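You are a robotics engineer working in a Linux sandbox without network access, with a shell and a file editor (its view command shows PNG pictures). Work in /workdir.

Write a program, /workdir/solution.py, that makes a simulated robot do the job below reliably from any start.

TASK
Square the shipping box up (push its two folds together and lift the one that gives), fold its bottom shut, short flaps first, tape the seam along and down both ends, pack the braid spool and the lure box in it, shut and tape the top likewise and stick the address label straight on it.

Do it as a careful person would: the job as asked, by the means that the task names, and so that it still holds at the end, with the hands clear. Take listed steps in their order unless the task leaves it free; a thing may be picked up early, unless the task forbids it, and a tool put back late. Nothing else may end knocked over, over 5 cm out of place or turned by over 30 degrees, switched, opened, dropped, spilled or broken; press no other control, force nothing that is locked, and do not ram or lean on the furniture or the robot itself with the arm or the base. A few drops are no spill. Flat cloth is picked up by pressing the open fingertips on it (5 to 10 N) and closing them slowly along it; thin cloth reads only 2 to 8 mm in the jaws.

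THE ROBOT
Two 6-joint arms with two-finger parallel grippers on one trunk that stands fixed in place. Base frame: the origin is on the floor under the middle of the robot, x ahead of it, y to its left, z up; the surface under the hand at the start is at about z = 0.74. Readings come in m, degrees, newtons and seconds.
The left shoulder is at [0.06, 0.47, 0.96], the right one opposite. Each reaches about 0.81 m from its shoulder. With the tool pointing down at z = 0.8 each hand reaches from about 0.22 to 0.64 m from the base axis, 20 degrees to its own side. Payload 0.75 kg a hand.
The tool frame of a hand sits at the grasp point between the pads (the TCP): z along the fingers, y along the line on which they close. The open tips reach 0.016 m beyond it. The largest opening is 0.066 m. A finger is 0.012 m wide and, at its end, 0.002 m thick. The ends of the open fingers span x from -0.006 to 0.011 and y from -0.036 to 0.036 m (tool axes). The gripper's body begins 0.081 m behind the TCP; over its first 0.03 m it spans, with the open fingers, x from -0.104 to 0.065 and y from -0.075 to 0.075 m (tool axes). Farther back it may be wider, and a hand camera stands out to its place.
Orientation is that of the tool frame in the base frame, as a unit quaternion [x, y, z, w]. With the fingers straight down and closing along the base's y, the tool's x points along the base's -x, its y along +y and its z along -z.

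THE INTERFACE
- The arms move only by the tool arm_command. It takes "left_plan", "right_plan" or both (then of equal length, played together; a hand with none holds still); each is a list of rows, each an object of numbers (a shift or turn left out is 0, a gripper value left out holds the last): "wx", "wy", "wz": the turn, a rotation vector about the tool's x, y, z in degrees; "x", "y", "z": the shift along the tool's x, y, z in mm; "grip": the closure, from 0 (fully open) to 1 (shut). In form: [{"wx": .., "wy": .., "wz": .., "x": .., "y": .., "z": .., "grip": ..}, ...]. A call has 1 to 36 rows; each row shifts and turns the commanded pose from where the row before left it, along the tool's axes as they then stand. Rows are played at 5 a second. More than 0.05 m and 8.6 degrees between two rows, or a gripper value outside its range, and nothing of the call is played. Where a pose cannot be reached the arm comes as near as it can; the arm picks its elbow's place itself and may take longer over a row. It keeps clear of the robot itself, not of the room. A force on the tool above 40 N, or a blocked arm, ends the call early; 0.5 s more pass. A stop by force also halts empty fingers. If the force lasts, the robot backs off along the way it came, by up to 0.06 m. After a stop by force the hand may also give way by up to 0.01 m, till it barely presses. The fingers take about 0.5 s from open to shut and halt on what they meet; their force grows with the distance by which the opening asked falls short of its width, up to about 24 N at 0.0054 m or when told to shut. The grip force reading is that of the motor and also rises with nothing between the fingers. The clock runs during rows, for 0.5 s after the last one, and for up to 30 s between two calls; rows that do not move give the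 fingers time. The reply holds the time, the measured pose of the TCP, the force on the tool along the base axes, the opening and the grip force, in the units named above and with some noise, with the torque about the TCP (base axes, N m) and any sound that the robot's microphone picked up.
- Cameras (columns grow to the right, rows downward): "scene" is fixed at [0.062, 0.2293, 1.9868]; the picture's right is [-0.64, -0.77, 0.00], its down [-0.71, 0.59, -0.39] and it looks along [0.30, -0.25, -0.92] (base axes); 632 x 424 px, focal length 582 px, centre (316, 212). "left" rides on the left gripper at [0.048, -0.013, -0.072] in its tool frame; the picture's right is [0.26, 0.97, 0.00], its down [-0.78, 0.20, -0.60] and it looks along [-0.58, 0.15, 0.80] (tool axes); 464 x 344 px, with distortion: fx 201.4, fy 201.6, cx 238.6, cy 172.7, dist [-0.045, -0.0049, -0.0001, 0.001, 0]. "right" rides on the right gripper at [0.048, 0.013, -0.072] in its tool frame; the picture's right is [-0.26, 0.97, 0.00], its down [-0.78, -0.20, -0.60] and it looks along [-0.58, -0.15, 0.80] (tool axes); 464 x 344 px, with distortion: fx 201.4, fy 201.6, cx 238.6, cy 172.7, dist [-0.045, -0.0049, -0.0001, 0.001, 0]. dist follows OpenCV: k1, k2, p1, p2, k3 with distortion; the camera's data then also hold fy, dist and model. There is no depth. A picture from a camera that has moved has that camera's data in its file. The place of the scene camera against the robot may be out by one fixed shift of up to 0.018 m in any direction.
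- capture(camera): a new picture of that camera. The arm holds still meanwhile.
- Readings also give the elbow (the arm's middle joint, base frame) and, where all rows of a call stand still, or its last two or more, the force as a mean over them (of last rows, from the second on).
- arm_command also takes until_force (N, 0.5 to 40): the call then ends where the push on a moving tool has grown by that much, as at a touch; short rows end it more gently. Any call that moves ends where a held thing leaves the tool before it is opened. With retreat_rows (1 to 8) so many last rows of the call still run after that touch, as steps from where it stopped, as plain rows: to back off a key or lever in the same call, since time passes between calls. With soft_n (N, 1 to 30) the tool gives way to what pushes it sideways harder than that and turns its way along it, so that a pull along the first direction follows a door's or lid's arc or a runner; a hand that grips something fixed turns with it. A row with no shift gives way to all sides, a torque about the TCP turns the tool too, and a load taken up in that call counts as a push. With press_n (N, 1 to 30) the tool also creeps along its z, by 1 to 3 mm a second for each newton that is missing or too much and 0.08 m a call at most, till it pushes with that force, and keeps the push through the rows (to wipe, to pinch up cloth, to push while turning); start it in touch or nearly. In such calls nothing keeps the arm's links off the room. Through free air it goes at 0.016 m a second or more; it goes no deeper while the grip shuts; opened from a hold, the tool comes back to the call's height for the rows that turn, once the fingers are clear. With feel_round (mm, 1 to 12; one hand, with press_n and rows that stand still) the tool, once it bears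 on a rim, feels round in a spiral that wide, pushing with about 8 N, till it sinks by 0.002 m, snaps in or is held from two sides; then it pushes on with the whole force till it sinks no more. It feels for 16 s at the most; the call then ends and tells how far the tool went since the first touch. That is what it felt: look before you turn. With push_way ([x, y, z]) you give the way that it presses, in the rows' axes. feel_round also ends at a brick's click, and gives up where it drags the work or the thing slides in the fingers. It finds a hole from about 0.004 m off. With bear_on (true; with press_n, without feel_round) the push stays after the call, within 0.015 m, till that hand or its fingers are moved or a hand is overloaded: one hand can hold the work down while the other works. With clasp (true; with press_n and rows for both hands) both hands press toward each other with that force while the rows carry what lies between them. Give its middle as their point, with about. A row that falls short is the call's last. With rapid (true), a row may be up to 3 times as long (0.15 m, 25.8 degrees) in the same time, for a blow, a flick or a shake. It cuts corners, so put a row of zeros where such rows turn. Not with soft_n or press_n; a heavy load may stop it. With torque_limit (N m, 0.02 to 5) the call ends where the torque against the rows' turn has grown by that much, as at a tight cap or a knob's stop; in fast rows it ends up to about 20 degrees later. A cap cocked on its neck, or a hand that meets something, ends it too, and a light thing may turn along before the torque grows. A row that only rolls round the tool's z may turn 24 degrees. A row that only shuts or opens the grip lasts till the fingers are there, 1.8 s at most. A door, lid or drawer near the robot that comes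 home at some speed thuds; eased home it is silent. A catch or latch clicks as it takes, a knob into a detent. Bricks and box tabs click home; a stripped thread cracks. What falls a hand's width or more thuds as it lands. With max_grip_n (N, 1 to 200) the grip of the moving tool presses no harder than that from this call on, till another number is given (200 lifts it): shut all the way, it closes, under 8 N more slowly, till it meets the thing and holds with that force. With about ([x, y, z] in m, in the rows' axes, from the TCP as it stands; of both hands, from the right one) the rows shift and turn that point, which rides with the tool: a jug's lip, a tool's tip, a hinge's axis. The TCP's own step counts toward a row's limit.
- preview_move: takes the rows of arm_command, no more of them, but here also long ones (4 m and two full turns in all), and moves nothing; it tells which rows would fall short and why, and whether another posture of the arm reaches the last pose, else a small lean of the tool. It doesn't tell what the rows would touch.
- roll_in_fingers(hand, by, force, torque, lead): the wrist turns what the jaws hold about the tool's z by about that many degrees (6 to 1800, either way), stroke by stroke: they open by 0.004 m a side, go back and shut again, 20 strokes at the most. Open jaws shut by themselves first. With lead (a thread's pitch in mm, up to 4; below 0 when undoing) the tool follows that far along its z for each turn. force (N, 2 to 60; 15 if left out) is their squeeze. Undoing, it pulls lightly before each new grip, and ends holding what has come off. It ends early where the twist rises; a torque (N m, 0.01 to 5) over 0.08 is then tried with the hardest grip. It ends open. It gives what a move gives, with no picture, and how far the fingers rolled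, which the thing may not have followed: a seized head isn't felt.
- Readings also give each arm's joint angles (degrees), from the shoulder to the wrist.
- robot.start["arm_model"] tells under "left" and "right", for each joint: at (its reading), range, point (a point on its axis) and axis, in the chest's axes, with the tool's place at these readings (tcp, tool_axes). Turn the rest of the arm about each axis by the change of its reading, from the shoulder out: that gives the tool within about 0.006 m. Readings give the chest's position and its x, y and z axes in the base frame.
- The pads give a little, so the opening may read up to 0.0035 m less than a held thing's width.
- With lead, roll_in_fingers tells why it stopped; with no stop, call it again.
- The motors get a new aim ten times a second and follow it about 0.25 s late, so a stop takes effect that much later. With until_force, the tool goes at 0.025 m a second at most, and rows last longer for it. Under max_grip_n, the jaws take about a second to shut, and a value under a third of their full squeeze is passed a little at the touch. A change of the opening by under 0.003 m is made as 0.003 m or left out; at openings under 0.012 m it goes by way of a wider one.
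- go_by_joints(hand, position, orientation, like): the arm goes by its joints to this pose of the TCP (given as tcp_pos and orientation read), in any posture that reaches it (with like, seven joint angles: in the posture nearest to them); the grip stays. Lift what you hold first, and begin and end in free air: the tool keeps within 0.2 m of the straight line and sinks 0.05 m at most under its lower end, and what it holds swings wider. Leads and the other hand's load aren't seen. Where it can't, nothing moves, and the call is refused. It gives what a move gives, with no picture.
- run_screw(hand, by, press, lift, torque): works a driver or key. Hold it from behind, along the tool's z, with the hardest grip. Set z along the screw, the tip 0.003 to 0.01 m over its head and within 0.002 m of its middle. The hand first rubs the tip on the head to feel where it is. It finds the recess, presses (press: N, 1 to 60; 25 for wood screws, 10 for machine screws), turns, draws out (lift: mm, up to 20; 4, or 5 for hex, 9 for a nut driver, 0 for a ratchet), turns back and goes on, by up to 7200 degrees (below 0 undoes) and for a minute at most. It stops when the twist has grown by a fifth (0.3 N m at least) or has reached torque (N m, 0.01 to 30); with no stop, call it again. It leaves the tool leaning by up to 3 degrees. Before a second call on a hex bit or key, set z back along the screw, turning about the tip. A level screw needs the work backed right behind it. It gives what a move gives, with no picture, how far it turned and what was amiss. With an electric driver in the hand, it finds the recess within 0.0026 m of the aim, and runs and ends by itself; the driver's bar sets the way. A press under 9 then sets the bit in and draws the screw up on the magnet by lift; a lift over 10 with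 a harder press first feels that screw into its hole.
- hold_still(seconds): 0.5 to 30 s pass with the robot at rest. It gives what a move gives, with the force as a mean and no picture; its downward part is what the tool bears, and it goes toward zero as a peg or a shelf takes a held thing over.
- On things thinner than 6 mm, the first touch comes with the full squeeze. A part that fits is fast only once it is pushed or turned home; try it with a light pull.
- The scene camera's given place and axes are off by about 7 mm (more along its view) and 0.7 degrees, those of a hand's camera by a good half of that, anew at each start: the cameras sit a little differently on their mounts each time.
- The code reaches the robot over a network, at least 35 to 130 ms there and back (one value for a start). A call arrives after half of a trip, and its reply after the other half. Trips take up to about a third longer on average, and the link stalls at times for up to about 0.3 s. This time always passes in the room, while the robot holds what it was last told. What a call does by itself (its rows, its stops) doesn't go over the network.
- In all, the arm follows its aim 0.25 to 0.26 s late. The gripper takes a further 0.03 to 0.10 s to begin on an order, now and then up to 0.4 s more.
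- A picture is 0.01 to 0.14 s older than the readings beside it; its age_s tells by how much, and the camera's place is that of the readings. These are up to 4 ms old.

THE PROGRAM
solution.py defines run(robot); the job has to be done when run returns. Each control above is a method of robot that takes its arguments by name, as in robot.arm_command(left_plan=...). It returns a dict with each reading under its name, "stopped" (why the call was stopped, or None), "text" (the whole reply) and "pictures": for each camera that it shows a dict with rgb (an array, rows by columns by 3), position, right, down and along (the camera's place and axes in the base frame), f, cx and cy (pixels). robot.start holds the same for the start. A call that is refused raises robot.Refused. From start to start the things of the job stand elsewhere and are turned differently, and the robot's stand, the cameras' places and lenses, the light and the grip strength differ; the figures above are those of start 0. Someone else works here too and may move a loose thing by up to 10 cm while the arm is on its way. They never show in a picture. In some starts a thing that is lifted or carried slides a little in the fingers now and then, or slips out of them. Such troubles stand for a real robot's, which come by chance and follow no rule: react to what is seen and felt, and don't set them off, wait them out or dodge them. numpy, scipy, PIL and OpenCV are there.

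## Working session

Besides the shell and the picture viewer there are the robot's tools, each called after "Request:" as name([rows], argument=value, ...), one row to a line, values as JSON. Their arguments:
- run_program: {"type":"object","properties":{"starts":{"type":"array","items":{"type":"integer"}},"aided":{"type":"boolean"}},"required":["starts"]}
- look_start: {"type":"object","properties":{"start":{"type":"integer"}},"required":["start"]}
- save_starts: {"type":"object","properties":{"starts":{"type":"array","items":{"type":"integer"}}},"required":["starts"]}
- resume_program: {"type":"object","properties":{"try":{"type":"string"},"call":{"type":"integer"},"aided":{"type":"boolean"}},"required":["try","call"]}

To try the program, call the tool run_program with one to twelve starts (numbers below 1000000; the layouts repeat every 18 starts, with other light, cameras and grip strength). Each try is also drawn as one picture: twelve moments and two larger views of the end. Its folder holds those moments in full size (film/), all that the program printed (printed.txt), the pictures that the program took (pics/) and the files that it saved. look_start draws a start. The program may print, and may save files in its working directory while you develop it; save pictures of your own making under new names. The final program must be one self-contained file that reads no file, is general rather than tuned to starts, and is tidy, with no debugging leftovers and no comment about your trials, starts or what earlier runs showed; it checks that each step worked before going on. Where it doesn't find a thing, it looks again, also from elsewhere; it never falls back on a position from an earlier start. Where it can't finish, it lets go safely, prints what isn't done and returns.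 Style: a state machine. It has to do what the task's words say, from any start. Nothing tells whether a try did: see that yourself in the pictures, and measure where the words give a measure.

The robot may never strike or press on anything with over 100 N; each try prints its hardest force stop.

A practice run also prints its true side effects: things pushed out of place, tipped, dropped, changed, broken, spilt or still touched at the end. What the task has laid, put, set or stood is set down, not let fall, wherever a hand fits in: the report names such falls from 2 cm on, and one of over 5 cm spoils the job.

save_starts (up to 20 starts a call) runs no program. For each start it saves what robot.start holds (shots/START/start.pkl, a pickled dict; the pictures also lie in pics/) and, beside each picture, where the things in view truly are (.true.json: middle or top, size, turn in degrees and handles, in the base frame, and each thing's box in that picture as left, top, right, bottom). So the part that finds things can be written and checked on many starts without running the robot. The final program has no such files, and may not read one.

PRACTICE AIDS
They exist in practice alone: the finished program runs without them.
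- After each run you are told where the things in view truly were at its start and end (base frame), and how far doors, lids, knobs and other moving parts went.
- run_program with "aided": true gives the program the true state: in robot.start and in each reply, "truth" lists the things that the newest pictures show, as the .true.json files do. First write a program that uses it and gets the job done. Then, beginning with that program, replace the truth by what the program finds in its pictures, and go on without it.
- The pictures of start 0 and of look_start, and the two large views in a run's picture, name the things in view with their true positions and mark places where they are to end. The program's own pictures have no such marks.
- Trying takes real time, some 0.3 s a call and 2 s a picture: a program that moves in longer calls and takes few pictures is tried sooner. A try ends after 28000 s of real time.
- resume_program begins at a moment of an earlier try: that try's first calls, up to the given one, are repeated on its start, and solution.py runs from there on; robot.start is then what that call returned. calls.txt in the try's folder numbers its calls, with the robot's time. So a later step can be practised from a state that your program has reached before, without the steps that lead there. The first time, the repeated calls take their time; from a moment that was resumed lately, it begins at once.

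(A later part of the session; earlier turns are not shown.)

```bash
cd /workdir && cat src/c_poses.py && sed -n 1,330p src/d_job.py
```

```text
# ------------------------------------------------------------------------ poses at the work

PARK = {'left': (V(0.30, 0.42, 1.05), DOWN), 'right': (V(0.30, -0.52, 1.08), DOWN)}
CAMERA_AT = {'left': V(0.048, -0.013, -0.072), 'right': V(0.048, 0.013, -0.072)}
CAMERA_ALONG = {'left': V(-0.58, 0.15, 0.80), 'right': V(-0.58, -0.15, 0.80)}
LOWER_FINGER = V(0, 0.033, 0.016)
TRUNK = slab(-0.2, 0.19, -0.3, 0.3, 0, 0.838)


def look(hand, target, R, distance, above=14):
    """The pose with the tool axes R whose camera sees the target so many degrees above its middle."""
    along = CAMERA_ALONG[hand]
    return target - R @ (unit(rot(np.cross(Z, along), -above) @ along) * distance + CAMERA_AT[hand]), R


def blank_hold(hand, box, aside, z):
    """Shut fingers on the flat box; the left ones so far aside, toward their arm."""
    if hand == 'left':
        return at(box.on_front(-0.035, aside, z), box.axes @ lean(V(-0.4, 1, 0), 35, rot(Z, -68) @ DOWN))
    return at(box.on_back(-0.02, -0.06, z), box.axes @ lean(V(0, -1, 0), 15, rot(Z, 68) @ DOWN))


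def flap_hook(box, x, z):
    """The right hand's lower fingertip at a place from the hinge of the flat box's back flap."""
    return at(box.on_back(x - 0.051, 0.01, z), box.axes @ lean(-X, 45, rot(Z, 90) @ DOWN), LOWER_FINGER)


def back_pinch(box, splay, radius=0.073):
    out = box.axes @ V(-cosd(splay), 0, sind(splay))
    return box.on_back(-0.051, 0.01, 0.002) + radius * out, frame_x(-out, -box.axes[:, 1])


def front_pinch(box, splay, radius=0.062):
    out = box.axes @ V(-cosd(splay), 0, -sind(splay))
    return box.on_front(-0.051, -0.08, -0.002) + radius * out, frame_x(-out, -box.axes[:, 1])


def flap_pinch(hand, box, splay):
    """A hand on its long flap of the standing box."""
    return front_pinch(box, splay, 0.068) if hand == 'left' else back_pinch(box, splay, 0.068)


def back_brace(rim, z):
    """The half-open right hand astride the back flap: one fingertip outside its foot, one on the far short flap."""
    m, S = rim
    return at(m + S @ V(0.06, -0.071 - 0.1 * z, z), lean(S[:, 0], 5, frame_x(-Z, -S[:, 0])))


def short_push(rim, end, inward, z, leaning):
    m, S = rim
    out = S[:, 0] * end
    R = lean(-S[:, 1], 5, lean(out, leaning, rot(Z, -35 if end > 0 else 25) @ frame_y(-Z, -S[:, 0])))
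    return at(m + out * (0.12 - inward) + Z * z, R)


def short_sweep(rim, end):
    """Shut fingers fold a short flap in, and on down into the box so that it stays level."""
    path = []
    for fold in range(-25, 126, 6):
        radius = 0.058 - max(fold, 0) * 0.00002
        path.append(short_push(rim, end, radius * sind(fold) - 0.004 * max(0, cosd(fold)),
                               radius * cosd(fold) - 0.002, 19 + 6 * max(0, 1 - fold / 90)))
    return path + chain(path[-1], [short_push(rim, end, 0.034, -0.052, 10), short_push(rim, end, 0.014, -0.06, 6)], 0.005)


def long_push(rim, side, fold, z=0.0):
    """Shut fingers on the outside of a long flap: the left hand's on the front one (side 1)."""
    m, S = rim
    out = S[:, 1] * side
    if side > 0:
        R = lean(out, 26, lean(-S[:, 0], 28, frame_x(-Z, 0.6 * out - S[:, 0])))
    else:
        R = lean(out, 38 - 0.3 * min(0, fold) + 0.1 * max(fold, 0), lean(S[:, 0], 18, frame_x(-Z, out)))
    return at(m - 0.052 * S[:, 0] + out * (0.086 - 0.062 * sind(fold) + 0.004 * max(0, cosd(fold)))
              + Z * (0.003 + 0.062 * cosd(fold) + z), R)


def facing(toward, leaning):
    """Tool axes with the wrist and its camera leaning toward a level direction."""
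    return lean(toward, leaning, frame_x(-Z, toward))


def wrist_toward(point, toward, leaning):
    return at(point, facing(toward, leaning))


def straddle(rim, across, z):
    """The open left hand with a fingertip on each long flap."""
    m, S = rim
    return wrist_toward(m + S @ V(0.01, across, z), rot(Z, -28) @ -S[:, 0], 45)


def side_hold(rim, z):
    """The left hand on the front flap, clear of the seam."""
    m, S = rim
    return wrist_toward(m + S @ V(-0.03, 0.058, z), rot(Z, 18) @ S[:, 1], 42)


def clasp(hand, key, gap=0.0):
    """Open fingertips on a long wall. The key gives the point between the hands, the box's yaw, its turn
    about the line between the hands, and each hand's slant. Only tips that stand nearly square grip the card."""
    across = rot(Z, key[3]) @ Y
    out, roll, slant = (across, -12, key[5]) if hand == 'left' else (-across, 30, key[6])
    up = rot(across, key[4] + roll) @ Z
    point = key[:3] + out * (0.087 + gap) + (0.006 * out + 0.02 * Z * (hand == 'left')) * abs(sind(slant))
    return at(point, frame_x(-out * cosd(slant) - up * sind(slant), up))


def end_look(hand, rim):
    """A hand's camera looks at its end of the box."""
    m, S = rim
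    if hand == 'left':
        return look(hand, m + S @ V(-0.12, 0, -0.02), facing(S @ unit(V(-1, 0.3, 0)), 25), 0.24, 20)
    return look(hand, m + S @ V(0.12, 0, -0.02), facing(S @ unit(V(1, -0.5, 0)), 22), 0.2, 25)


def nudge(rim, across, z):
    """The open left hand with both fingertips before the front wall."""
    m, S = rim
    return at(m + S @ V(0, across, z), lean(unit(V(-0.4, 1, 0)), 28, frame_x(-Z, S[:, 1])))


def label_pinch(point, along, pitch, slant):
    """The fingers above and below the label's end, which runs on `along` and downward by `pitch`."""
    return at(point, frame_y(along * cosd(pitch) - Z * sind(pitch), -Z) @ rot(Y, -slant))


def label_look(rim):
    m, S = rim
    return look('right', m + 0.03 * S[:, 1], facing(S @ unit(V(0.5, -1, 0)), 0), 0.24, 14)


def dab(point, S):
    return wrist_toward(point, S @ unit(V(0.5, -1, 0)), 12)


def item_grip(place, offset, turned, leaning, tilt):
    """The left hand on an item, so far from its middle; it leans so much more than it must, and tilts to one side."""
    toward = rot(Z, turned) @ place[1][:, 0]
    return at(place[0] - offset * toward + 0.015 * Z, rot(toward, tilt) @ facing(toward, 25 + leaning))


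def roomiest(place, offset, symmetry, solids, enough):
    """The angles of the grip on an item that has the most room, to the blocks and to the arm's limits."""
    def room(angles):
        pose = item_grip(place, offset, *angles)
        free = 1000 * min(clearance(shifted(pose, up * Z), solids) for up in (0, 0.025, 0.05))
        limits = min(margin('left', pose), margin('left', shifted(pose, 0.15 * Z)))
        return min(free, 2 * limits, enough) + 0.1 * min(free, 25) + 0.05 * limits - 0.025 * (angles[1] ** 2 + angles[2] ** 2)
    return max(itertools.product(range(0, 360, symmetry), (0, 7, 14), range(-21, 22, 7)), key=room)


def gun_axes(S, tilt):
    """The gun's axes over the seam, nose down, tilted so far toward the seam's near end."""
    return rot(S[:, 1], -tilt) @ np.column_stack([-Z, S[:, 0], -S[:, 1]])


def gun_tool(G, pitch):
    return frame_y(G @ V(cosd(pitch), 0, -sind(pitch)), -G[:, 1])


def gun_grip(gun, raised, tip=V(0.004, 0, -0.018)):
    """Upright fingers on the handle of the gun, which is raised so many degrees about its nose."""
    p, G = gun
    return at(p + G @ (NOSE + rot(Y, raised) @ (tip - NOSE)), gun_tool(G, 90))


def grippable(gun):
    """The gun's pose, turned a little where the wrist's last joint would not reach it."""
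    p, G = gun
    off = wrap(heading(G[:, 0]) - heading(p - SHOULDER['right']))
    return p, rot(Z, math.copysign(max(abs(off), 10), off + 2) - off) @ G


# ----------------------------------------------------------------------------------- the job

SURVEY = {'left': ((-61, -2, 123, -14, 19, 8), (-63, 18, 97, 18, 23, 107), (-82, 41, 57, 41, 61, 147), (-37, 37, 58, -25, 66, 123),
                   (-45, 39, 54, -35, 84, -4), (-31, 38, 67, -56, 75, -26), (-44, 1, 127, -110, 19, -94), (-82, 39, 60, 30, 63, -91)),
          'right': ((67, -28, 148, -53, 51, -31), (57, -9, 125, -35, 44, -105), (77, 38, 63, -51, 105, -92), (83, 35, 64, -30, 89, 142),
                    (17, 34, 69, 35, 91, 86), (-14, -26, 150, 66, 48, 133), (37, -43, 149, 18, 36, 53), (9, -26, 147, 55, 54, -2))}
FLAT_Z, BOTTOM_UP_Z, TOP_UP_Z = 0.747, 0.876, 0.793
WORK_YAW = -35
PACK_PLACE = V(0.36, -0.09, TOP_UP_Z)
LABEL_Z, LABEL_ASIDE = 0.815, 0.041
MOST_VISITS = 7
OWN_FLAP = {'left': FRONT, 'right': BACK}

STEPS = ('square the box up', 'fold the bottom shut', 'tape the bottom', 'pack the box',
         'fold the top shut', 'tape the top', 'stick the label on')

# Where the job goes on once the hands are free again after trouble in a state, if not in that state itself.
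AFTER_TROUBLE = {
    'hook_flap': 'place_blank', 'pinch_flap': 'place_blank', 'place_blank': 'find_box', 'lift_blank': 'find_box',
    'take_front_flap': 'find_box', 'open_box': 'find_box', 'check_square': 'find_box', 'turn_over': 'find_box',
    'place_box': 'find_box', 'place_item': 'place_box', 'fold_short_flaps': 'shut_end', 'fold_long_flaps': 'shut_end',
    'hold_flaps': 'check_tape', 'fetch_gun': 'return_gun', 'start_tape': 'return_gun', 'finish_tape': 'return_gun',
    'put_item_back': 'place_box', 'make_room': 'pick_label'}

# An item is gripped so far from its middle, and set down so far along the box with the hand tilted so far from the far wall.
Item = namedtuple('Item', 'name thing width symmetry offset along tilt')
ITEMS = (Item('lure box', LURE, 0.045, 180, 0.03, 0.046, 8), Item('braid spool', SPOOL, 0.056, 15, 0.003, -0.014, 0))


def spread(place=0.0, height=0.0, yaw=0.0, tilt=0.0, corner=0.0, flaps=0.0):
    return np.r_[place, place, height, yaw, tilt, tilt, corner, np.broadcast_to(flaps, 4), np.zeros(4)]


class Job:
    """The state machine: each state does one step, checks it, and returns the next state."""

    def __init__(self, robot):
        self.body = Body(robot)
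        self.eyes = Eyes(self.body)
        self.box, self.end = Box((0.42, -0.17, FLAT_Z), FLAT, 2), 0
        self.work, self.overbend = V(0.39, -0.115, 0), 148
        self.pictures = self.hanging = self.picked = None
        self.gun_home = self.held = self.seat = self.aside = self.level = None
        self.gun_astray, self.packed, self.slant = False, 0, 0.0
        self.bearing, self.way_back = (), []
        self.state, self.failed, self.done, self.visits = 'survey', None, 0, {}

    def run(self):
        while self.state:
            key = self.state, self.end + self.packed
            self.visits[key] = self.visits.get(key, 0) + 1
            self.state = self.step(self.state) if self.visits[key] <= MOST_VISITS else self.give_up()
        undone = STEPS[self.done:] + ('put the tape gun back',) * self.gun_astray
        print('Not done: ' + ', '.join(undone) if undone else 'The box is packed, taped and labelled.')

    def step(self, state):
        try:
            return getattr(self, state)()
        except (Trouble, self.body.robot.Refused) as trouble:
            print(f'Trouble in {state}: {trouble}')
            if state != 'recover':
                self.failed = state
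            return 'recover'

    def tries(self, state=None):
        return self.visits.get((state or self.state, self.end + self.packed), 0)

    # ---- getting out of trouble

    def recover(self):
        """Sets down and lets go what the hands bear, and takes them up into free air."""
        body = self.body
        if self.way_back and self.pinches_card('right'):
            self.park('left')
            body.play(right=self.way_back)
        for _ in range(25):
            if not self.bearing or any(body.lag(hand)[2] > 0.007 or hand_points(body.want(hand))[:, 2].min() < TABLE + 0.015
                                       for hand in self.bearing):
                break
            body.shift(0.005, **dict.fromkeys(self.bearing, -0.01 * Z))
        body.relax(*HANDS)
        for hand in HANDS:
            if self.pinches_card(hand) and self.failed != 'lay_label':
                self.release_flaps(hand)
            elif hand in self.bearing:
                body.move(rows=8, grip={hand: 0}, max_grip_n=200, **{hand: backed(body.want(hand), 0.005)})
        self.bearing, self.way_back = (), []
        low = [hand for hand in HANDS if steps_between(body.want(hand), PARK[hand], 0.05, 20) > 1]
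        if low:
            lift = np.clip(1.14 - min(body.want(hand)[0][2] for hand in low), 0, 0.12)
            body.move(0.015, **{hand: within_reach(hand, shifted(backed(body.want(hand), 0.03), lift * Z)) for hand in low})
        for hand in HANDS:
            body.reset(hand)
        return AFTER_TROUBLE.get(self.failed, self.failed)

    def give_up(self):
        self.failed = None
        self.step('recover')
        if self.holds_gun():
            self.step('return_gun')
        self.step('leave')

    def leave(self):
        self.park(*HANDS)

    def find_box(self):
        """Seeks the box in each posture that it can have now, and goes on from the one that it has."""
        if self.done < 3:
            guesses = {'place_blank': Box((0.42, -0.14, FLAT_Z), FLAT, 2),
                       'check_square': Box((0.40, -0.11, BOTTOM_UP_Z), rot(Z, -15) @ STANDING)}
        else:
            guesses = {'place_box': Box(PACK_PLACE, STANDING, flaps=[0] * 4 + [90] * 4)}
        self.overlook(V(*self.box.middle[:2], BOTTOM_UP_Z) + rot(Z, 120 * self.tries()) @ (0.02 * X))
        pictures, found = self.eyes.take('scene', *HANDS), {}
        for state, guess in guesses.items():
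            start, _ = guess.shape().search(pictures, guess.values(), 0.2, 55)
            x, share, _ = guess.shape().fit(pictures, start, spread(0.02, yaw=5, corner=8 * (guess.corner > 45)), (20, 12, 6, 3, 3))
            found[state] = share, guess.changed(x)
        state = max(found, key=lambda state: found[state][0])
        if found[state][0] < 0.45:
            return 'find_box'
        self.box = found[state][1]
        self.park(*HANDS)
        return state

    # ---- looking

    def see_box(self, cameras, guess=None, search=True, scan=(), **spreads):
        """Fits the box to new pictures; where it isn't at its guessed place, seeks it round that.
        The flaps named in `scan` are tried at all angles."""
        guess, pictures = guess or self.box, self.eyes.take(*cameras)
        shape, spreads = guess.shape(), spread(**spreads)
        x, share, _ = shape.fit(pictures, guess.values(), spreads, (20, 12, 6, 3, 3))
        if share < 0.7 and search:
            start, _ = shape.search(pictures, guess.values(), 0.13, 40)
            elsewhere = shape.fit(pictures, start, spreads)
            if elsewhere[1] > max(share + 0.08, 0.4):
                x, share, _ = elsewhere
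        for flap in scan:
            options = [x] + [np.where(np.arange(15) == 7 + flap, angle, x) for angle in range(-50, 91, 10)]
            x = max(options, key=lambda option: shape.evidence(pictures, option) + 3 * (option is x))
        if scan:
            x, share, _ = shape.fit(pictures, x, spreads, (8, 4, 3))
        if share < 0.4 and len(cameras) == 3:
            raise Trouble('the box is not seen')
        self.box, self.pictures = guess if share < 0.35 else guess.changed(x), pictures
        return self.box

    def take_past_box(self, *cameras):
        """Pictures of things that the box may hide in part."""
        pictures = self.eyes.take(*cameras)
        for picture in pictures:
            picture.screens = joined(picture.screens, self.box.panels())
        return pictures

    def box_has_moved(self, *cameras):
        before = self.box
        return not self.see_box(['scene', *cameras], place=0.01, yaw=3).near(before, 0.012, 5)

    def overlook(self, middle):
        target = middle + 0.04 * Z
        self.body.swing(target[2] + 0.13, left=look('left', target, facing(unit(V(-0.3, 1, 0)), 28), 0.36),
                        right=look('right', target, facing(unit(V(-0.1, -1, 0)), 10), 0.38))

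    def inspect(self, scan=range(4)):
        """Looks at the standing box from three sides."""
        self.overlook(self.box.middle)
        return self.see_box(['scene', *HANDS], scan=scan, place=0.015, yaw=5, corner=4, flaps=[6 * (flap in scan) for flap in range(4)])

    def park(self, *hands):
        self.body.swing(**{hand: PARK[hand] for hand in hands})

    # ---- squaring up

    def survey(self):
        body, eyes = self.body, self.eyes
        for hand in HANDS:
            body.reset(hand, PARK[hand])
        body.grip(left=0, right=0)
        pictures = eyes.take('scene')
        for hand in HANDS:
            for joints in SURVEY[hand]:
                body.swing(0.92, **{hand: fk(hand, joints)[:2]})
                pictures += eyes.take(hand)
            self.park(hand)
        pictures += eyes.take('scene')
        shape, values = self.box.shape(), self.box.values()
        found = [shape.search([picture], values, 0.18, 35) for picture in (pictures[0], pictures[-1])]
        if min(contrast for _, contrast in found) < 0.4:
            found = [shape.search(pictures, values, 0.18, 35)] * 2
        first, last = (self.box.changed(x) for x, _ in found)
        if not first.near(last, 0.02, 8):
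            return 'survey'
        self.box, share = eyes.calibrate(pictures, last)
        for hand in HANDS:
            body.reset(hand, PARK[hand])
        return 'place_blank' if share > 0.75 else 'survey'

    def place_blank(self):
        """Slides the flat box to where the right hand gets under its back flap; the left hand keeps it there."""
        body, box = self.body, self.see_box(['scene'], place=0.02, yaw=4)
        goal = box.moved((0.466, np.clip(box.middle[1], -0.205, -0.08), FLAT_Z), rot(Z, -4))
        hands = ('left',) if box.near(goal, 0.009, 3.5) else HANDS
        aside = np.clip(-0.185 - box.middle[1], 0, 0.06)

        def holds(z):
            return {hand: blank_hold(hand, box, aside, z) for hand in hands}
        body.swing(0.85, dict.fromkeys(hands, 1), **holds(0.12))
        if self.box_has_moved(*hands):
            return 'place_blank'
        body.move(**holds(0.02))
        for hand in hands:
            body.press(hand, -5 * Z)
        body.move(0.004, **holds(0.005))
        if hands == HANDS:
            body.track(**{hand: [blank_hold(hand, on_way, aside, 0.005) for on_way in box.way_to(goal, 0.006, 1.5)] for hand in HANDS})
            body.relax('right')
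            body.shift(right=0.08 * Z)
            box = self.see_box(['scene', 'right'], goal, place=0.02, yaw=4)
        return 'hook_flap' if box.near(goal, 0.012, 6) and aside < 0.04 else self.leave_blank()

    def leave_blank(self):
        self.body.relax('left')
        self.body.shift(left=0.08 * Z)
        return 'place_blank'

    def hook_flap(self):
        """Gets a fingertip under the edge of the back flap and bends it up, so that it stays ajar."""
        body = self.body
        body.press('left', V(-2, 0, -12))
        body.swing(0.8, {'right': 0}, left=body.want('left'), right=flap_hook(self.box, -0.1, 0.04))
        box = self.see_box(['right', 'scene'], place=0.004, yaw=1)
        low = (-0.0055, -0.0075, -0.004)[(self.tries() - 1) % 3]
        body.move(0.008, right=flap_hook(box, -0.093, low))
        body.settle('right', within=0.001)
        body.move(0.003, right=flap_hook(box, -0.076, low + 0.001))
        body.play(right=[flap_hook(box, 0.009 + 0.00005 * angle - 0.085 * cosd(angle), low + 0.085 * sind(angle))
                         for angle in range(2, 63, 2)])
        body.move(0.012, right=flap_hook(box, -0.074, 0.088))
        body.move(right=backed(back_pinch(box, 45), 0.06))
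        return 'pinch_flap' if self.see_box(['right', 'scene'], place=0.01, yaw=4).near(box, 0.03, 10) else self.leave_blank()

    def pinch_flap(self):
        """Pinches the back flap and bends it well back, away from the front flap."""
        body, box = self.body, self.box
        pinch = back_pinch(box, 30)[0], back_pinch(box, 45)[1]
        body.move(right=backed(pinch, 0.04))
        body.move(0.01, right=pinch)
        body.move(rows=5, grip={'right': 1}, right=back_pinch(box, 42))
        body.grip(right=1)
        if not self.pinches_card('right'):
            body.grip(right=0)
            body.move(right=backed(pinch, 0.06))
            return self.leave_blank()
        body.play(right=[back_pinch(box, splay) for splay in (*range(46, 83, 4), 82, 82, 82, 82, *range(78, 47, -4))])
        return 'lift_blank'

    def pinches_card(self, hand):
        return 0.001 < self.body.opening(hand) < 0.0055

    def check_pinch(self, *hands):
        if not all(map(self.pinches_card, hands)):
            raise Trouble('a flap has slipped out of the fingers')

    def lift_blank(self):
        """Tips the flat box up on its far edge and lets it hang from the right hand."""
        body, box = self.body, self.box
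        body.relax('left')
        body.shift(left=V(0, 0.03, 0.06))
        body.swing(0.95, {'left': 0.3}, left=look('left', V(0.39, -0.05, 0.93), facing(Y, 20), 0.33))
        far, path = box.on_front(0.136, 0), []
        for angle in range(5, 61, 5):
            tilted = box.moved(box.middle, box.axes @ rot(Y, angle))
            path.append(tilted.moved(box.middle + far + angle * V(-0.0012, 0, 0.0004) - tilted.on_front(0.136, 0)))
        held = box.moved((0.39, -0.05, 0.925), rot(Z, 10) @ rot(X, -25) @ STANDING)
        path = [back_pinch(on_way, 48) for on_way in path + path[-1].way_to(held, 0.015, 4)]
        body.play(right=path)
        self.way_back = path[::-1]
        body.settle('right')
        self.box = self.hanging = held.moved(held.middle, rot(Z, 10) @ rot(X, -13) @ STANDING)
        self.box.middle += back_pinch(held, 48)[0] - back_pinch(self.box, 36)[0]
        self.box.flaps[BACK] = -36
        return 'take_front_flap'

    def take_front_flap(self):
        body = self.body
        body.wait(1)
        self.check_pinch('right')
        guess = self.hanging.moved(self.hanging.middle, corner=(2, 22, 42)[(self.tries() - 1) % 3])
        guess.middle += self.hanging.on_back(0, 0) - guess.on_back(0, 0)
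        box = self.see_box(['scene', 'left'], guess, search=False, place=0.01, height=0.01, yaw=4, tilt=6, corner=4,
                           flaps=(0, 0, 8, 0))
        viewpoint = body.want('left')
        body.swing(1.06, left=backed(front_pinch(box, 5), 0.055))
        body.move(0.01, left=front_pinch(box, 5))
        body.grip(left=1)
        if self.pinches_card('left'):
            return 'open_box'
        body.grip(left=0.3)
        body.move(left=backed(front_pinch(box, 5), 0.055))
        body.swing(1.06, left=viewpoint)
        return 'take_front_flap'

    def open_box(self):
        """Draws the two flaps apart, bends the corners past square so that they stay, and sets the box down."""
        body, box = self.body, self.box
        self.bearing, self.way_back = HANDS, []
        upright = box.moved((0.40, -0.13, 0.905), rot(Z, 5) @ STANDING, 90)
        bent = upright.moved(upright.middle, corner=self.overbend)
        opening = box.way_to(upright, angle=2)
        splay = -box.flaps[BACK]
        parts = np.linspace(0, 1, len(opening))
        body.play(left=[front_pinch(on_way, 5 + 10 * k) for on_way, k in zip(opening, parts)],
                  right=[back_pinch(on_way, splay + (25 - splay) * k) for on_way, k in zip(opening, parts)])
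        self.pinch_along(upright.way_to(bent, angle=2))
        body.wait(8)
        goal = upright.moved(self.work + 0.897 * Z, rot(Z, WORK_YAW) @ STANDING)
        down = goal.moved(self.work + BOTTOM_UP_Z * Z)
        self.pinch_along(bent.way_to(upright, angle=4) + upright.way_to(goal) + goal.way_to(down, 0.004))
        self.release_flaps(*HANDS)
        down.flaps[[FRONT, BACK]] = -2, -30
        self.box, self.bearing = down, ()
        return 'check_square'

    def pinch_along(self, boxes):
        self.check_pinch(*HANDS)
        self.body.play(left=[front_pinch(box, 15) for box in boxes], right=[back_pinch(box, 25) for box in boxes])
```

```bash
cd /workdir && sed -n 330,878p src/d_job.py
```

```text
    def take_flaps(self, *hands):
        """Pinches the long flaps of the standing box, and tells whether the hands have them."""
        body = self.body
        pinches = {hand: flap_pinch(hand, self.box, -self.box.flaps[OWN_FLAP[hand]]) for hand in hands}
        body.swing(self.box.middle[2] + 0.16, dict.fromkeys(hands, 0.2), **{hand: backed(pinches[hand], 0.055) for hand in hands})
        body.move(0.012, **pinches)
        body.grip(**dict.fromkeys(hands, 1))
        if all(map(self.pinches_card, hands)):
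            return True
        self.release_flaps(*hands)
        return False

    def release_flaps(self, *hands):
        self.body.grip(**dict.fromkeys(hands, 0.4))
        self.body.move(0.02, **{hand: backed(self.body.want(hand), 0.055) for hand in hands})

    def move_box(self, goal, *hands):
        """Takes the open box by its long flaps to another place on the table."""
        box = self.box
        if self.take_flaps(*hands):
            up = [one.moved(one.middle + 0.004 * Z) for one in (box, goal)]
            way = box.way_to(up[0]) + up[0].way_to(up[1], 0.008) + up[1].way_to(goal)
            self.body.play(**{hand: [flap_pinch(hand, on_way, -box.flaps[OWN_FLAP[hand]]) for on_way in way] for hand in hands})
            self.release_flaps(*hands)
            self.box = goal

    def check_square(self):
        box = self.inspect([FRONT, BACK])
        if abs(box.corner - 90) < 8:
            self.done = 1
            return 'fold_short_flaps'
        self.overbend = 150 + 4 * self.tries() if box.corner < 90 else 50 - 4 * self.tries()
        return 'open_box' if self.take_flaps(*HANDS) else 'check_square'

    # ---- shutting an end

    def shut_end(self):
        return 'fold_short_flaps' if self.inspect().flaps[FRONT] < 25 else 'fold_long_flaps'

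    def fold_short_flaps(self):
        """Folds both short flaps in, past level, and holds them there till they have taken the bend."""
        body, box = self.body, self.box
        goal = box.moved(self.work + box.middle[2] * Z, rot(Z, WORK_YAW) @ STANDING)
        if not box.near(goal, 0.02, 7):
            self.move_box(goal, *HANDS)
            self.inspect()
            return 'fold_short_flaps'
        paths = {'left': short_sweep(box.rim(), -1), 'right': short_sweep(box.rim(), 1)}
        body.swing(box.middle[2] + 0.16, dict.fromkeys(HANDS, 1), **{hand: shifted(path[0], 0.06 * Z) for hand, path in paths.items()})
        if self.box_has_moved():
            return 'shut_end'
        body.move(0.015, **{hand: path[0] for hand, path in paths.items()})
        body.play(**paths)
        body.wait(15)
        body.play(**{hand: path[::-2][:12] + [shifted(path[10], 0.06 * Z)] for hand, path in paths.items()})
        self.box.flaps[[FAR, NEAR]] = 85
        box = self.inspect()
        return 'fold_long_flaps' if min(box.flaps[[FAR, NEAR]]) > 55 else 'fold_short_flaps'

    def fold_long_flaps(self):
        """Folds the front flap while the right hand holds the box, then the back flap; the left hand keeps both down."""
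        body, box = self.body, self.box
        rim, splay = box.rim(), -box.flaps[BACK]
        front = rim[1][:, 1]
        if splay < 12:
            body.swing(rim[0][2] + 0.11, {'right': 0.5}, right=back_brace(rim, 0.12))
            body.move(0.012, right=back_brace(rim, -0.007))
        elif self.take_flaps('right'):
            body.move(0.004, right=flap_pinch('right', box, min(splay, 20)))
        else:
            self.inspect()
            return 'fold_long_flaps'
        start = shifted(long_push(rim, 1, min(box.flaps[FRONT], 0) - 10), 0.015 * front)
        body.swing(rim[0][2] + 0.11, {'left': 1}, left=shifted(start, 0.05 * Z))
        body.move(0.015, left=start)
        body.move(0.01, left=long_push(rim, 1, 0))
        body.track(2, left=[long_push(rim, 1, fold) for fold in np.r_[np.linspace(5, 92, 18), 92, 92]])
        body.relax('left')
        body.move(rows=8, left=long_push(rim, 1, 90, -0.016))
        if splay < 12:
            body.move(0.015, right=back_brace(rim, 0.11))
        else:
            body.play(right=[flap_pinch('right', box, angle) for angle in (*range(16, -18, -4), *[-17] * 10, -12, -8, -4, 0)])
            self.release_flaps('right')
        start = shifted(long_push(rim, -1, -10), -0.02 * front)
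        body.move(right=shifted(start, 0.07 * Z), grip={'right': 1})
        body.move(0.02, right=start)
        body.track(right=[long_push(rim, -1, fold) for fold in np.linspace(-4, 93, 18)])
        body.relax('right')
        body.move(rows=5, right=long_push(rim, -1, 90, -0.004))
        body.shift(0.012, left=0.025 * front + 0.07 * Z)
        self.straddle_flaps(0.02)
        body.shift(right=0.05 * (Z - front))
        body.swing(rim[0][2] + 0.06, {'right': 0}, right=PARK['right'])
        box.flaps[:4] = 90
        return 'check_flaps'

    def hold_flaps(self):
        self.park('right')
        self.straddle_flaps(0)
        self.box.flaps[:4] = 90
        return 'check_flaps'

    def check_flaps(self):
        """Both long flaps are down if the left fingertips lie at the rim's height on either side of the seam."""
        m, S = self.see_box(['scene'], place=0.01, yaw=4).rim()
        p, R = self.body.pose('left')
        _, across, up = S.T @ (p + R @ TIP - m)
        if abs(across) < 0.024 and abs(up) < 0.016:
            self.done = 2 + 3 * self.end
            return 'fetch_gun'
        self.body.relax('left')
        self.body.shift(0.015, left=0.08 * Z)
        return 'hold_flaps'

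    def straddle_flaps(self, across):
        """The open left hand comes down on both long flaps."""
        body, rim = self.body, self.box.rim()
        body.swing(rim[0][2] + 0.06, {'left': 0}, left=straddle(rim, across, 0.07))
        body.track(left=[straddle(rim, 0.9 * across * k, 0.05 * k) for k in np.linspace(1, 0, 11)])
        body.move(rows=3, left=straddle(rim, 0, -0.01))

    # ---- taping

    def fetch_gun(self):
        """Takes the gun by its handle and raises that in a light grip, till the gun rests against the palm."""
        body = self.body
        body.relax('right')
        viewpoint = (V(0.5, -0.47, 1.03), V(0.47, -0.57, 1.03), V(0.47, -0.38, 1.03))[(self.tries() - 1) % 3]
        body.swing(0.95, {'right': 0}, right=(viewpoint, lean(-X, 8, rot(Z, -165) @ DOWN)))
        gun, share = GUN.find(self.take_past_box('right', 'scene'), V(0.43, -0.49, 0.769), 0.22, 50 if self.tries() < 3 else 180)
        if share < 0.35:
            return 'fetch_gun'
        body.swing(0.84, right=backed(gun_grip(grippable(gun), 0), 0.09))
        near, share = GUN.refit(self.eyes.take('right'), gun)
        if share < 0.45 or steps_between(gun, near, 0.02, 10) > 1:
            return 'fetch_gun'
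        gun = grippable(near)
        self.gun_home = self.gun_home or gun
        self.held = self.seat = V(0.009, 0, -0.003), gun_tool(np.eye(3), 42).T
        body.move(right=backed(gun_grip(gun, 0), 0.05))
        body.settle('right')
        body.move(0.015, right=gun_grip(gun, 0))
        body.grip(10, right=1)
        if not self.holds_gun():
            body.grip(200, right=0)
            body.shift(right=0.1 * Z)
            return 'fetch_gun'
        body.press('right', 2 * Z)
        body.play(right=[gun_grip(gun, raised) for raised in range(3, 55, 3)])
        body.grip(200, right=1)
        body.press('right', 4 * Z)
        body.move(right=(V(0.40, -0.48, 1.07), body.want('right')[1]))
        if not self.holds_gun():
            return 'fetch_gun'
        return 'return_gun' if self.gun_astray else 'start_tape'

    def holds_gun(self):
        return 0.017 < self.body.opening('right') < 0.029

    def gun_pose(self, along, up, tilt, flex=0.0):
        """The right hand's pose that puts the roller at a place over the seam's line, if the gun gives by `flex` degrees."""
        m, S = self.box.rim()
        R = gun_axes(S, tilt - flex) @ self.held[1].T
        return m + S @ V(along, self.aside, up) - gun_axes(S, tilt) @ ROLLER - R @ self.held[0], R

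    def roll(self, along, up, tilt, push=(0, 0), flex=0.0, step=0.008, across=0.002):
        """Takes the roller to a place, pushing with so many newtons along the seam and upward; steers it on the seam."""
        m, S = self.box.rim()
        p, R = self.gun_pose(along, up, tilt, flex)
        grip, G = R @ self.held[0], R @ self.held[1]
        self.body.exert('right', (S @ V(push[0], 0, push[1]), grip + G @ ROLLER), (4 * Z, grip + G @ V(0.07, 0.01, 0)))
        self.body.move(step, 3, right=(p, R))
        p, R = self.body.pose('right')
        off = (p + R @ (self.held[0] + self.held[1] @ ROLLER) - m) @ S[:, 1]
        self.aside = np.clip(self.aside - 0.6 * (off - across), -0.015, 0.028)

    def see_roller(self, *cameras):
        """Where the roller is from the middle of the seam. Also renews how the gun sits in the hand;
        by the hand's own camera alone only where it has clearly slid."""
        pictures = self.eyes.take('right') + self.take_past_box(*cameras)
        p, R = pictures[0].tool
        spreads = (0.004, 0.001, 0.003, 5, 1, 6) if cameras else (0.002, 0.001, 0.0005, 5, 0.3, 2)
        (origin, G), _ = GUN.fit(pictures, (p + R @ self.held[0], R @ self.held[1]), spreads, (30, 16, 8, 4, 3))
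        if not self.holds_gun():
            raise Trouble('the gun is not in the hand')
        held = R.T @ (origin - p), frame_y(R.T @ G[:, 2] * V(1, 0, 1), -Y)
        if cameras:
            self.seat = held
        slid = np.linalg.norm(held[0] - self.seat[0]) > 0.006 or held[1][2, 0] < self.seat[1][2, 0] - 0.055
        self.held = held if slid else self.seat
        m, S = self.box.rim()
        return S.T @ (origin + G @ ROLLER - m)

    def start_tape(self):
        """Sticks the tape on the far end, and rolls it up that and over the edge."""
        self.aside = 0.0
        self.body.swing(0.9, right=self.gun_pose(0.16, 0.035, 0))
        self.see_roller('left')
        self.roll(0.165, -0.015, -10, step=0.015)
        self.see_roller('left')
        self.roll(0.155, -0.05, -15, step=0.015)
        self.brace(3)
        rips, more = self.body.rips, 0
        for up, tilt, laid in ((-0.048, -14, 0), (-0.042, -12, 1), (-0.022, -7, 2), (0, 0, 2)):
            for more in range(more, 5):
                self.roll(0.136, up, tilt, (-3.3 - 0.6 * more, 0), 6.5 + more)
                if self.body.rips >= rips + laid:
                    break
        wall, _, height = self.see_roller('left')
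        self.box.middle += np.clip(wall - 0.129, -0.02, 0) * self.box.rim()[1][:, 0]
        while height < 0.008 and up < 0.05:
            up += np.clip(0.012 - height, 0.005, 0.015)
            self.roll(0.133, up, 2, (-1.5, 0), 3)
            height = self.see_roller('left')[2]
        self.brace(0)
        for along in (0.101, 0.088, 0.075):
            self.level, up = 0.014, up + 0.004
            self.roll(along, up, 0)
            self.roll(along - 0.004, self.level, 0, (0, -5))
            self.roll_on(0.07, 0)
            if self.see_roller('left')[0] < 0.098:
                return 'finish_tape'
        raise Trouble('the roller does not get over the edge')

    def brace(self, force):
        """The left hand pushes along the seam, against the gun."""
        self.body.press('left', force * self.box.rim()[1][:, 0] - 2.3 * abs(force) * Z)
        self.body.move(rows=4, left=self.body.want('left'))

    def roll_on(self, along, tilt):
        self.level += np.clip(self.body.lag('right')[2], -0.004, 0.004)
        self.roll(along, self.level, tilt, (0, -5))

    def finish_tape(self):
        """The left hand moves aside; the gun goes on along the seam and down the near end, and cuts the tape."""
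        body = self.body
        rim = self.box.rim()
        body.relax('left')
        body.shift(0.012, left=rim[1] @ V(-0.01, 0, 0.05))
        body.move(left=side_hold(rim, 0.03))
        body.move(0.01, left=side_hold(rim, -0.008))
        self.see_box(['scene'], place=0.008, yaw=3)
        for along, tilt in ((0.04, 10), (0, 18), (-0.04, 24), (-0.08, 30), (-0.112, 42)):
            self.roll_on(along, tilt)
            if along in (0, -0.08):
                self.see_roller()
        self.aside += 0.004
        self.roll(-0.124, self.level - 0.004, 52, (0, -3))
        self.roll(-0.135, -0.002, 60, (0, -2))
        rips, push = body.rips, 1.8
        self.roll(-0.136, -0.016, 66, (1.2, -1), across=0.005)
        self.brace(-2)
        for up, laid in ((-0.016, 1), (-0.026, 2), (-0.037, 2), (-0.047, 3), (-0.053, 3)):
            for push in np.arange(push, 4.01, 0.44):
                self.roll(-0.139 + 0.003 * push, up, 68, (push, 0), across=0.005 * push - 0.004)
                if body.rips >= rips + laid:
                    break
        for along, up, tilt in ((-0.17, -0.045, 58), (-0.19, -0.005, 35), (-0.22, 0.065, 15)):
            self.roll(along, up, tilt)
        return 'return_gun'

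    def return_gun(self):
        """Sets the gun's nose down where it lay, and lowers the handle in a light grip."""
        body, home = self.body, self.gun_home
        body.relax('left')
        body.shift(0.015, left=0.05 * Z)
        body.swing(self.box.middle[2] + 0.1, left=PARK['left'])
        if not self.holds_gun():
            return 'check_gun' if home else 'check_tape'
        body.press('right', 4 * Z)
        self.aside = -0.2
        if body.want('right')[0][0] < 0.3:
            body.move(right=self.gun_pose(-0.1, 0.06, 0))
        if body.want('right')[0][1] > -0.35:
            body.move(right=self.gun_pose(0.1, max(0.04, 0.95 - self.box.rim()[0][2]), 0))
        body.swing(0.9, right=(V(0.40, -0.48, 1.07), gun_tool(home[1], 90)))
        self.see_roller()
        tip = self.held[1].T @ (TIP - self.held[0])
        raised = math.degrees(math.asin(self.held[1][2, 0]))
        body.move(right=backed(gun_grip(home, raised, tip), 0.02))
        body.press('right', 2 * Z)
        body.move(0.006, right=gun_grip(home, raised, tip))
        body.grip(10, right=1)
        body.play(right=[gun_grip(home, angle, tip) for angle in np.linspace(raised, 0, 17)])
        body.relax('right')
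        body.grip(200, right=0)
        body.shift(right=0.1 * Z)
        return 'check_gun'

    def check_gun(self):
        self.body.relax('right')
        self.body.swing(self.box.middle[2] + 0.12, {'right': 0}, right=backed(gun_grip(self.gun_home, 0), 0.1))
        gun, share = GUN.refit(self.eyes.take('right'), self.gun_home)
        self.gun_astray = bool(share < 0.5 or steps_between(self.gun_home, gun, 0.025, 14) > 1)
        return 'fetch_gun' if self.gun_astray and self.tries() < 4 else 'check_tape'

    def check_tape(self):
        rim = self.box.rim()
        self.body.swing(rim[0][2] + 0.1, dict.fromkeys(HANDS, 0), **{hand: end_look(hand, rim) for hand in HANDS})
        box = self.see_box(['scene', *HANDS], scan=[FRONT, BACK], place=0.015, yaw=5, flaps=(4, 0, 4, 0))
        places = [(along, 0) for along in np.linspace(-0.1, 0.1, 6)]
        places += itertools.product((-0.122, 0.122), (0.014, 0.03, 0.047)[:3 if self.tries('finish_tape') < 3 else 2])
        if all([tape_shown(self.pictures, box.rim(), *place) for place in places]):
            box.flaps[:4], self.done = 90, 3 + 3 * self.end
            return 'pick_label' if self.end else 'turn_over'
        return 'hold_flaps'

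    # ---- packing

    def turn_over(self):
        """Clasps the box between the two hands, lifts it, turns it over and sets it down on its bottom."""
        body, box = self.body, self.box
        start, high, end = box.middle - 0.019 * Z, V(0.38, -0.04, 0.99), PACK_PLACE + 0.019 * Z
        low = V(max(start[0], 0.38), *start[1:])
        keys = np.array([(*start, box.yaw(), 0, 36, min(32 + 300 * (low - start)[0], 42)), (*low, -15, 0, 34, 4),
                         (*low + 0.02 * Z, -15, 0, 30, 0), (*low + 0.09 * Z, -12, 0, 10, 0),
                         (*high, 0, 0, 0, 0), (*high, 0, -90, 0, 0), (*high, 0, -180, 0, 0),
                         (*end + V(0, -0.025, 0.085), 0, -180, 0, 0), (*end + V(0, -0.025, 0.025), 0, -180, -30, 0),
                         (*end + 0.012 * Z, 0, -180, -36, -3), (*end - 0.004 * Z, 0, -180, -38, -8)])

        def hands(key, gap=0.0, up=0.0):
            return {hand: shifted(clasp(hand, key, gap), up * Z) for hand in HANDS}
        body.swing(1.0, dict.fromkeys(HANDS, 0), **hands(keys[0], 0.03, 0.09))
        if self.box_has_moved():
            return 'turn_over'
        body.move(**hands(keys[0], 0.025))
        body.move(0.006, **hands(keys[0]))
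        for first, last in zip([keys[0], *keys], keys):
            for hand, side in zip(HANDS, (-1, 1)):
                body.press(hand, 6 * side * rot(Z, last[3]) @ Y)
            path = [hands(key) for key in np.linspace(first, last, 11)[1:]]
            body.play(**{hand: [poses[hand] for poses in path] for hand in HANDS})
            self.bearing = HANDS
            if (body.lag('right') - body.lag('left')) @ rot(Z, last[3]) @ Y > 0.035:
                self.bearing = ()
                raise Trouble('the box is not between the hands')
        self.bearing = ()
        body.relax(*HANDS)
        body.move(rows=8, **hands(keys[-1]))
        body.move(0.008, **hands(keys[-1], 0.015, 0.005))
        body.move(**hands(keys[-1], 0.04, 0.15))
        self.box, self.end = Box(PACK_PLACE, STANDING, 180 - box.corner, [0] * 4 + [90] * 4), 1
        return 'place_box'

    def place_box(self):
        box = self.inspect()
        bottom_up = Box((*box.middle[:2], BOTTOM_UP_Z), box.axes, box.corner, [90] * 4 + [0] * 4)
        self.end = int(self.packed or not all(tape_shown(self.pictures, bottom_up.rim(), along, 0) for along in (-0.06, -0.02, 0.02, 0.06)))
        if not self.end:
            self.box = bottom_up
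            return 'turn_over'
        goal = box.moved(PACK_PLACE, STANDING)
        if box.near(goal, 0.014, 8):
            self.park('right')
            return 'pick_item'
        self.move_box(goal, *HANDS)
        return 'place_box'

    def look_left(self):
        """Pictures of the table's left part, from another place at each try."""
        target = (V(0.42, 0.16, 0.76), V(0.36, 0.26, 0.76), V(0.40, 0.06, 0.76))[(self.tries() - 1) % 3]
        self.body.swing(0.97, {'left': 0}, left=look('left', target, facing(unit(V(-0.5, 1, 0)), 8), 0.36, 18))
        return self.take_past_box('left', 'scene')

    def pick_item(self):
        body, item = self.body, ITEMS[self.packed]
        body.relax('left')
        pictures = self.look_left()
        place, share = item.thing.find(pictures, V(0.38, 0.16, TABLE), 0.25, 90 * (item.thing is LURE))
        if share < 0.5:
            return 'look_inside' if self.tries() > 2 else 'pick_item'
        solids = [self.box.panels(), blocks([TRUNK])]
        label, share = LABEL.find(pictures, V(0.57, 0.15, LABEL_Z), 0.2, 40)
        if share > 0.4:
            solids.append(blocks([slab(-0.057, 0, -0.038, 0.038, -0.03, 0), slab(-0.034, 0.085, -0.06, 0.06, -0.075, 0)], *label))
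        if item.thing is LURE:
            spool, share = SPOOL.find(pictures, V(0.38, 0.16, TABLE), 0.25, 0)
            if share > 0.4:
                solids.append(blocks([slab(-0.028, 0.028, -0.028, 0.028, 0, 0.04)], *spool))
        angles = roomiest(place, item.offset, item.symmetry, joined(*solids), 5 + 5 * self.tries())
        grip = item_grip(place, item.offset, *angles)
        body.swing(0.95, left=shifted(grip, 0.2 * Z))
        body.move(left=shifted(grip, 0.075 * Z))
        body.settle('left')
        near, share = item.thing.refit(self.take_past_box('left'), place)
        if share < 0.5 or steps_between(place, near, 0.015, 10) > 1:
            body.shift(left=0.125 * Z)
            return 'pick_item'
        self.picked = item_grip(near, item.offset, *angles)
        body.move(left=shifted(self.picked, 0.045 * Z))
        body.settle('left')
        body.move(0.01, left=self.picked)
        if body.lag('left')[2] < 0.014:
            body.grip(12, left=1)
        if not self.holds(item):
            body.grip(left=0)
        body.press('left', Z)
        body.shift(0.02, left=0.22 * Z)
        return 'place_item' if self.holds(item) else 'place_box'

    def holds(self, item):
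        return -0.014 < self.body.opening('left') - item.width < 0.004

    def place_item(self):
        body, item = self.body, ITEMS[self.packed]

        def over(z, leaning=25, across=-0.03):
            S = self.box.rim()[1]
            return at(self.box.middle + S @ V(item.along, across, z - TOP_UP_Z), lean(-S[:, 0], item.tilt, facing(S[:, 1], leaning)))
        self.bearing = ('left',)
        body.swing(0.96, left=over(0.975, 32, 0.06))
        if not self.see_box(['scene', 'left'], place=0.01, yaw=3).near(Box(PACK_PLACE, STANDING), 0.03, 15):
            return 'put_item_back'
        body.move(left=over(0.97, 35))
        body.move(0.015, left=over(0.9, 28))
        body.track(2, left=[over(z) for z in np.linspace(0.88, 0.764, 10)])
        body.relax('left')
        held, down = self.holds(item), body.lag('left')[2] < 0.014
        if down:
            body.grip(200, left=1 - min(item.width + 0.011, 0.066) / 0.066)
        body.move(0.015, left=over(0.88))
        body.move(left=over(0.97, 30, 0))
        self.bearing = ()
        if not held:
            return 'look_inside'
        return self.next_item() if down else 'place_item'

    def put_item_back(self):
        body = self.body
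        body.swing(0.96, left=shifted(self.picked, 0.22 * Z))
        body.move(0.015, left=self.picked)
        body.relax('left')
        body.grip(200, left=0)
        self.bearing = ()
        body.shift(left=0.22 * Z)
        return 'place_box'

    def next_item(self):
        self.packed += 1
        if self.packed < len(ITEMS):
            return 'pick_item'
        self.done = 4
        return 'shut_end'

    def look_inside(self):
        """Looks whether an item that has left the hand lies in the box."""
        thing, floor = ITEMS[self.packed].thing, V(*self.box.middle[:2], TABLE + 0.007)
        self.body.swing(0.97, dict.fromkeys(HANDS, 0), left=PARK['left'], right=look('right', floor, facing(-Y, 0), 0.32, 30))
        pictures = self.take_past_box('right', 'scene')
        self.park('right')
        (p, _), share = thing.find(pictures, floor, 0.09, 90 * (thing is LURE))
        inside = (np.abs((p - floor) @ self.box.rim()[1]) < V(0.11, 0.075, 1)).all()
        return self.next_item() if share > 0.5 and inside else 'pick_item'

    # ---- labelling

    def pick_label(self):
        """Pinches the end of the label that stands out of the feeder, and draws the label off."""
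        body = self.body
        self.park('right')
        label, share = LABEL.find(self.look_left(), V(0.57, 0.15, LABEL_Z), 0.2, 40)
        if share < 0.5:
            return 'pick_label'

        def pinch(x, z):
            return label_pinch(label[0] + label[1] @ V(x - 0.057, 0, z), label[1][:, 0], 16, self.slant)
        self.slant = max(-10, heading(label[0] - SHOULDER['left']) + 18 - heading(label[1][:, 0]))
        if min(clearance(pinch(x, 0), self.box.panels()) for x in (-0.035, -0.01, 0.014)) < 0.02 and self.tries() < 3:
            return 'make_room'
        body.swing(0.9, {'left': 0.4}, left=pinch(-0.05, 0.07))
        near, share = LABEL.refit(self.eyes.take('left', 'scene'), label)
        if share < 0.4 or steps_between(label, near, 0.012, 8) > 1:
            return 'pick_label'
        label = near
        body.move(left=pinch(-0.03, 0.008))
        body.settle('left')
        body.move(0.008, left=pinch(0.014, -0.001))
        body.grip(200, left=1)
        for x, z in ((-0.006, 0.007), (-0.026, 0.017), (-0.036, 0.06), (-0.036, 0.14)):
            body.move(0.01, left=pinch(x, z))
        return 'lay_label'

    def make_room(self):
        """Pushes the shut box away from the feeder."""
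        body, rim = self.body, self.box.rim()
        body.swing(0.88, left=nudge(rim, 0.11, 0.04))
        body.move(0.015, left=nudge(rim, 0.105, -0.025))
        body.move(0.005, left=nudge(rim, 0.045, -0.025))
        body.move(0.015, left=nudge(rim, 0.08, 0.05))
        self.park('left')
        self.see_box(['scene'], self.box.moved(self.box.middle - 0.04 * rim[1][:, 1]), place=0.02, yaw=8)
        return 'pick_label'

    def lay_label(self):
        """Lines the hanging label up with the seam and lays it beside that; the right hand pins it as the left lets go."""
        body = self.body
        m, S = rim = self.box.rim()
        aside, turned = LABEL_ASIDE, 0.0

        def over(along, up):
            return label_pinch(m + S @ V(along, aside, up), rot(Z, turned) @ S[:, 0], 20, self.slant)
        body.swing(m[2] + 0.1, {'right': 0}, left=over(-0.04, 0.11), right=label_look(rim))
        m, S = rim = self.see_box(['scene', 'right'], place=0.01, yaw=3).rim()
        for _ in range(2):
            body.move(0.01, left=over(-0.025, 0.072))
            body.settle('left')
            hanging = rot(Z, turned) @ S @ rot(Y, 35)
            guess = m + S @ V(-0.025, aside, 0.072) + 0.043 * hanging[:, 0], hanging
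            (p, R), share = LABEL.fit(self.eyes.take('right', 'scene'), guess, (0.006, 0.006, 0.003, 6, 4, 6), (16, 8, 4, 3))
            if share < 0.3:
                return 'pick_label'
            askew = heading(S.T @ R[:, 0])
            turned -= askew
            aside -= (p - m) @ S[:, 1] - 0.035 * sind(askew) - LABEL_ASIDE
        for along, up in ((-0.025, 0.07), (-0.028, 0.05), (-0.035, 0.03), (-0.04, 0.015), (-0.042, 0.008)):
            body.move(0.006, left=over(along, up))
        body.swing(m[2] + 0.06, {'right': 1}, right=dab(m + S @ V(0.03, LABEL_ASIDE, 0.05), S))
        body.move(0.008, right=dab(m + S @ V(0.03, LABEL_ASIDE, -0.005), S))
        body.grip(left=0.8)
        body.move(0.005, left=over(-0.08, 0.012))
        body.move(left=over(-0.11, 0.07))
        return 'press_label'

    def see_label(self):
        """Where the label lies on the box, and whether it is straight and wholly on the top."""
        body, rim = self.body, self.box.rim()
        body.shift(0.015, right=0.04 * Z)
        body.swing(rim[0][2] + 0.06, dict.fromkeys(HANDS, 0), left=PARK['left'], right=label_look(rim))
        m, S = self.see_box(['scene', 'right'], place=0.01, yaw=3).rim()
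        (p, R), share = LABEL.refit(self.pictures, (m + S @ V(0, LABEL_ASIDE, 0.002), S))
        return p, share > 0.5 and abs(heading(S.T @ R[:, 0])) < 5 and abs((p - m) @ S[:, 1]) < 0.05

    def press_label(self):
        body = self.body
        middle, _ = self.see_label()
        S = self.box.rim()[1]
        body.swing(middle[2] + 0.06, {'right': 1}, right=dab(middle + 0.03 * Z, S))
        for along, across in itertools.product((0, 0.042, -0.042), (0, 0.024, -0.024)):
            above, below = (dab(middle + S @ V(along, across, up), S) for up in (0.012, -0.009))
            body.play(right=[above] * 2 + line(above, below, 3) + [below] * 3 + line(below, above, 2) + [above])
        if self.see_label()[1]:
            self.done = len(STEPS)
        return 'leave'


def run(robot):
    Job(robot).run()
```

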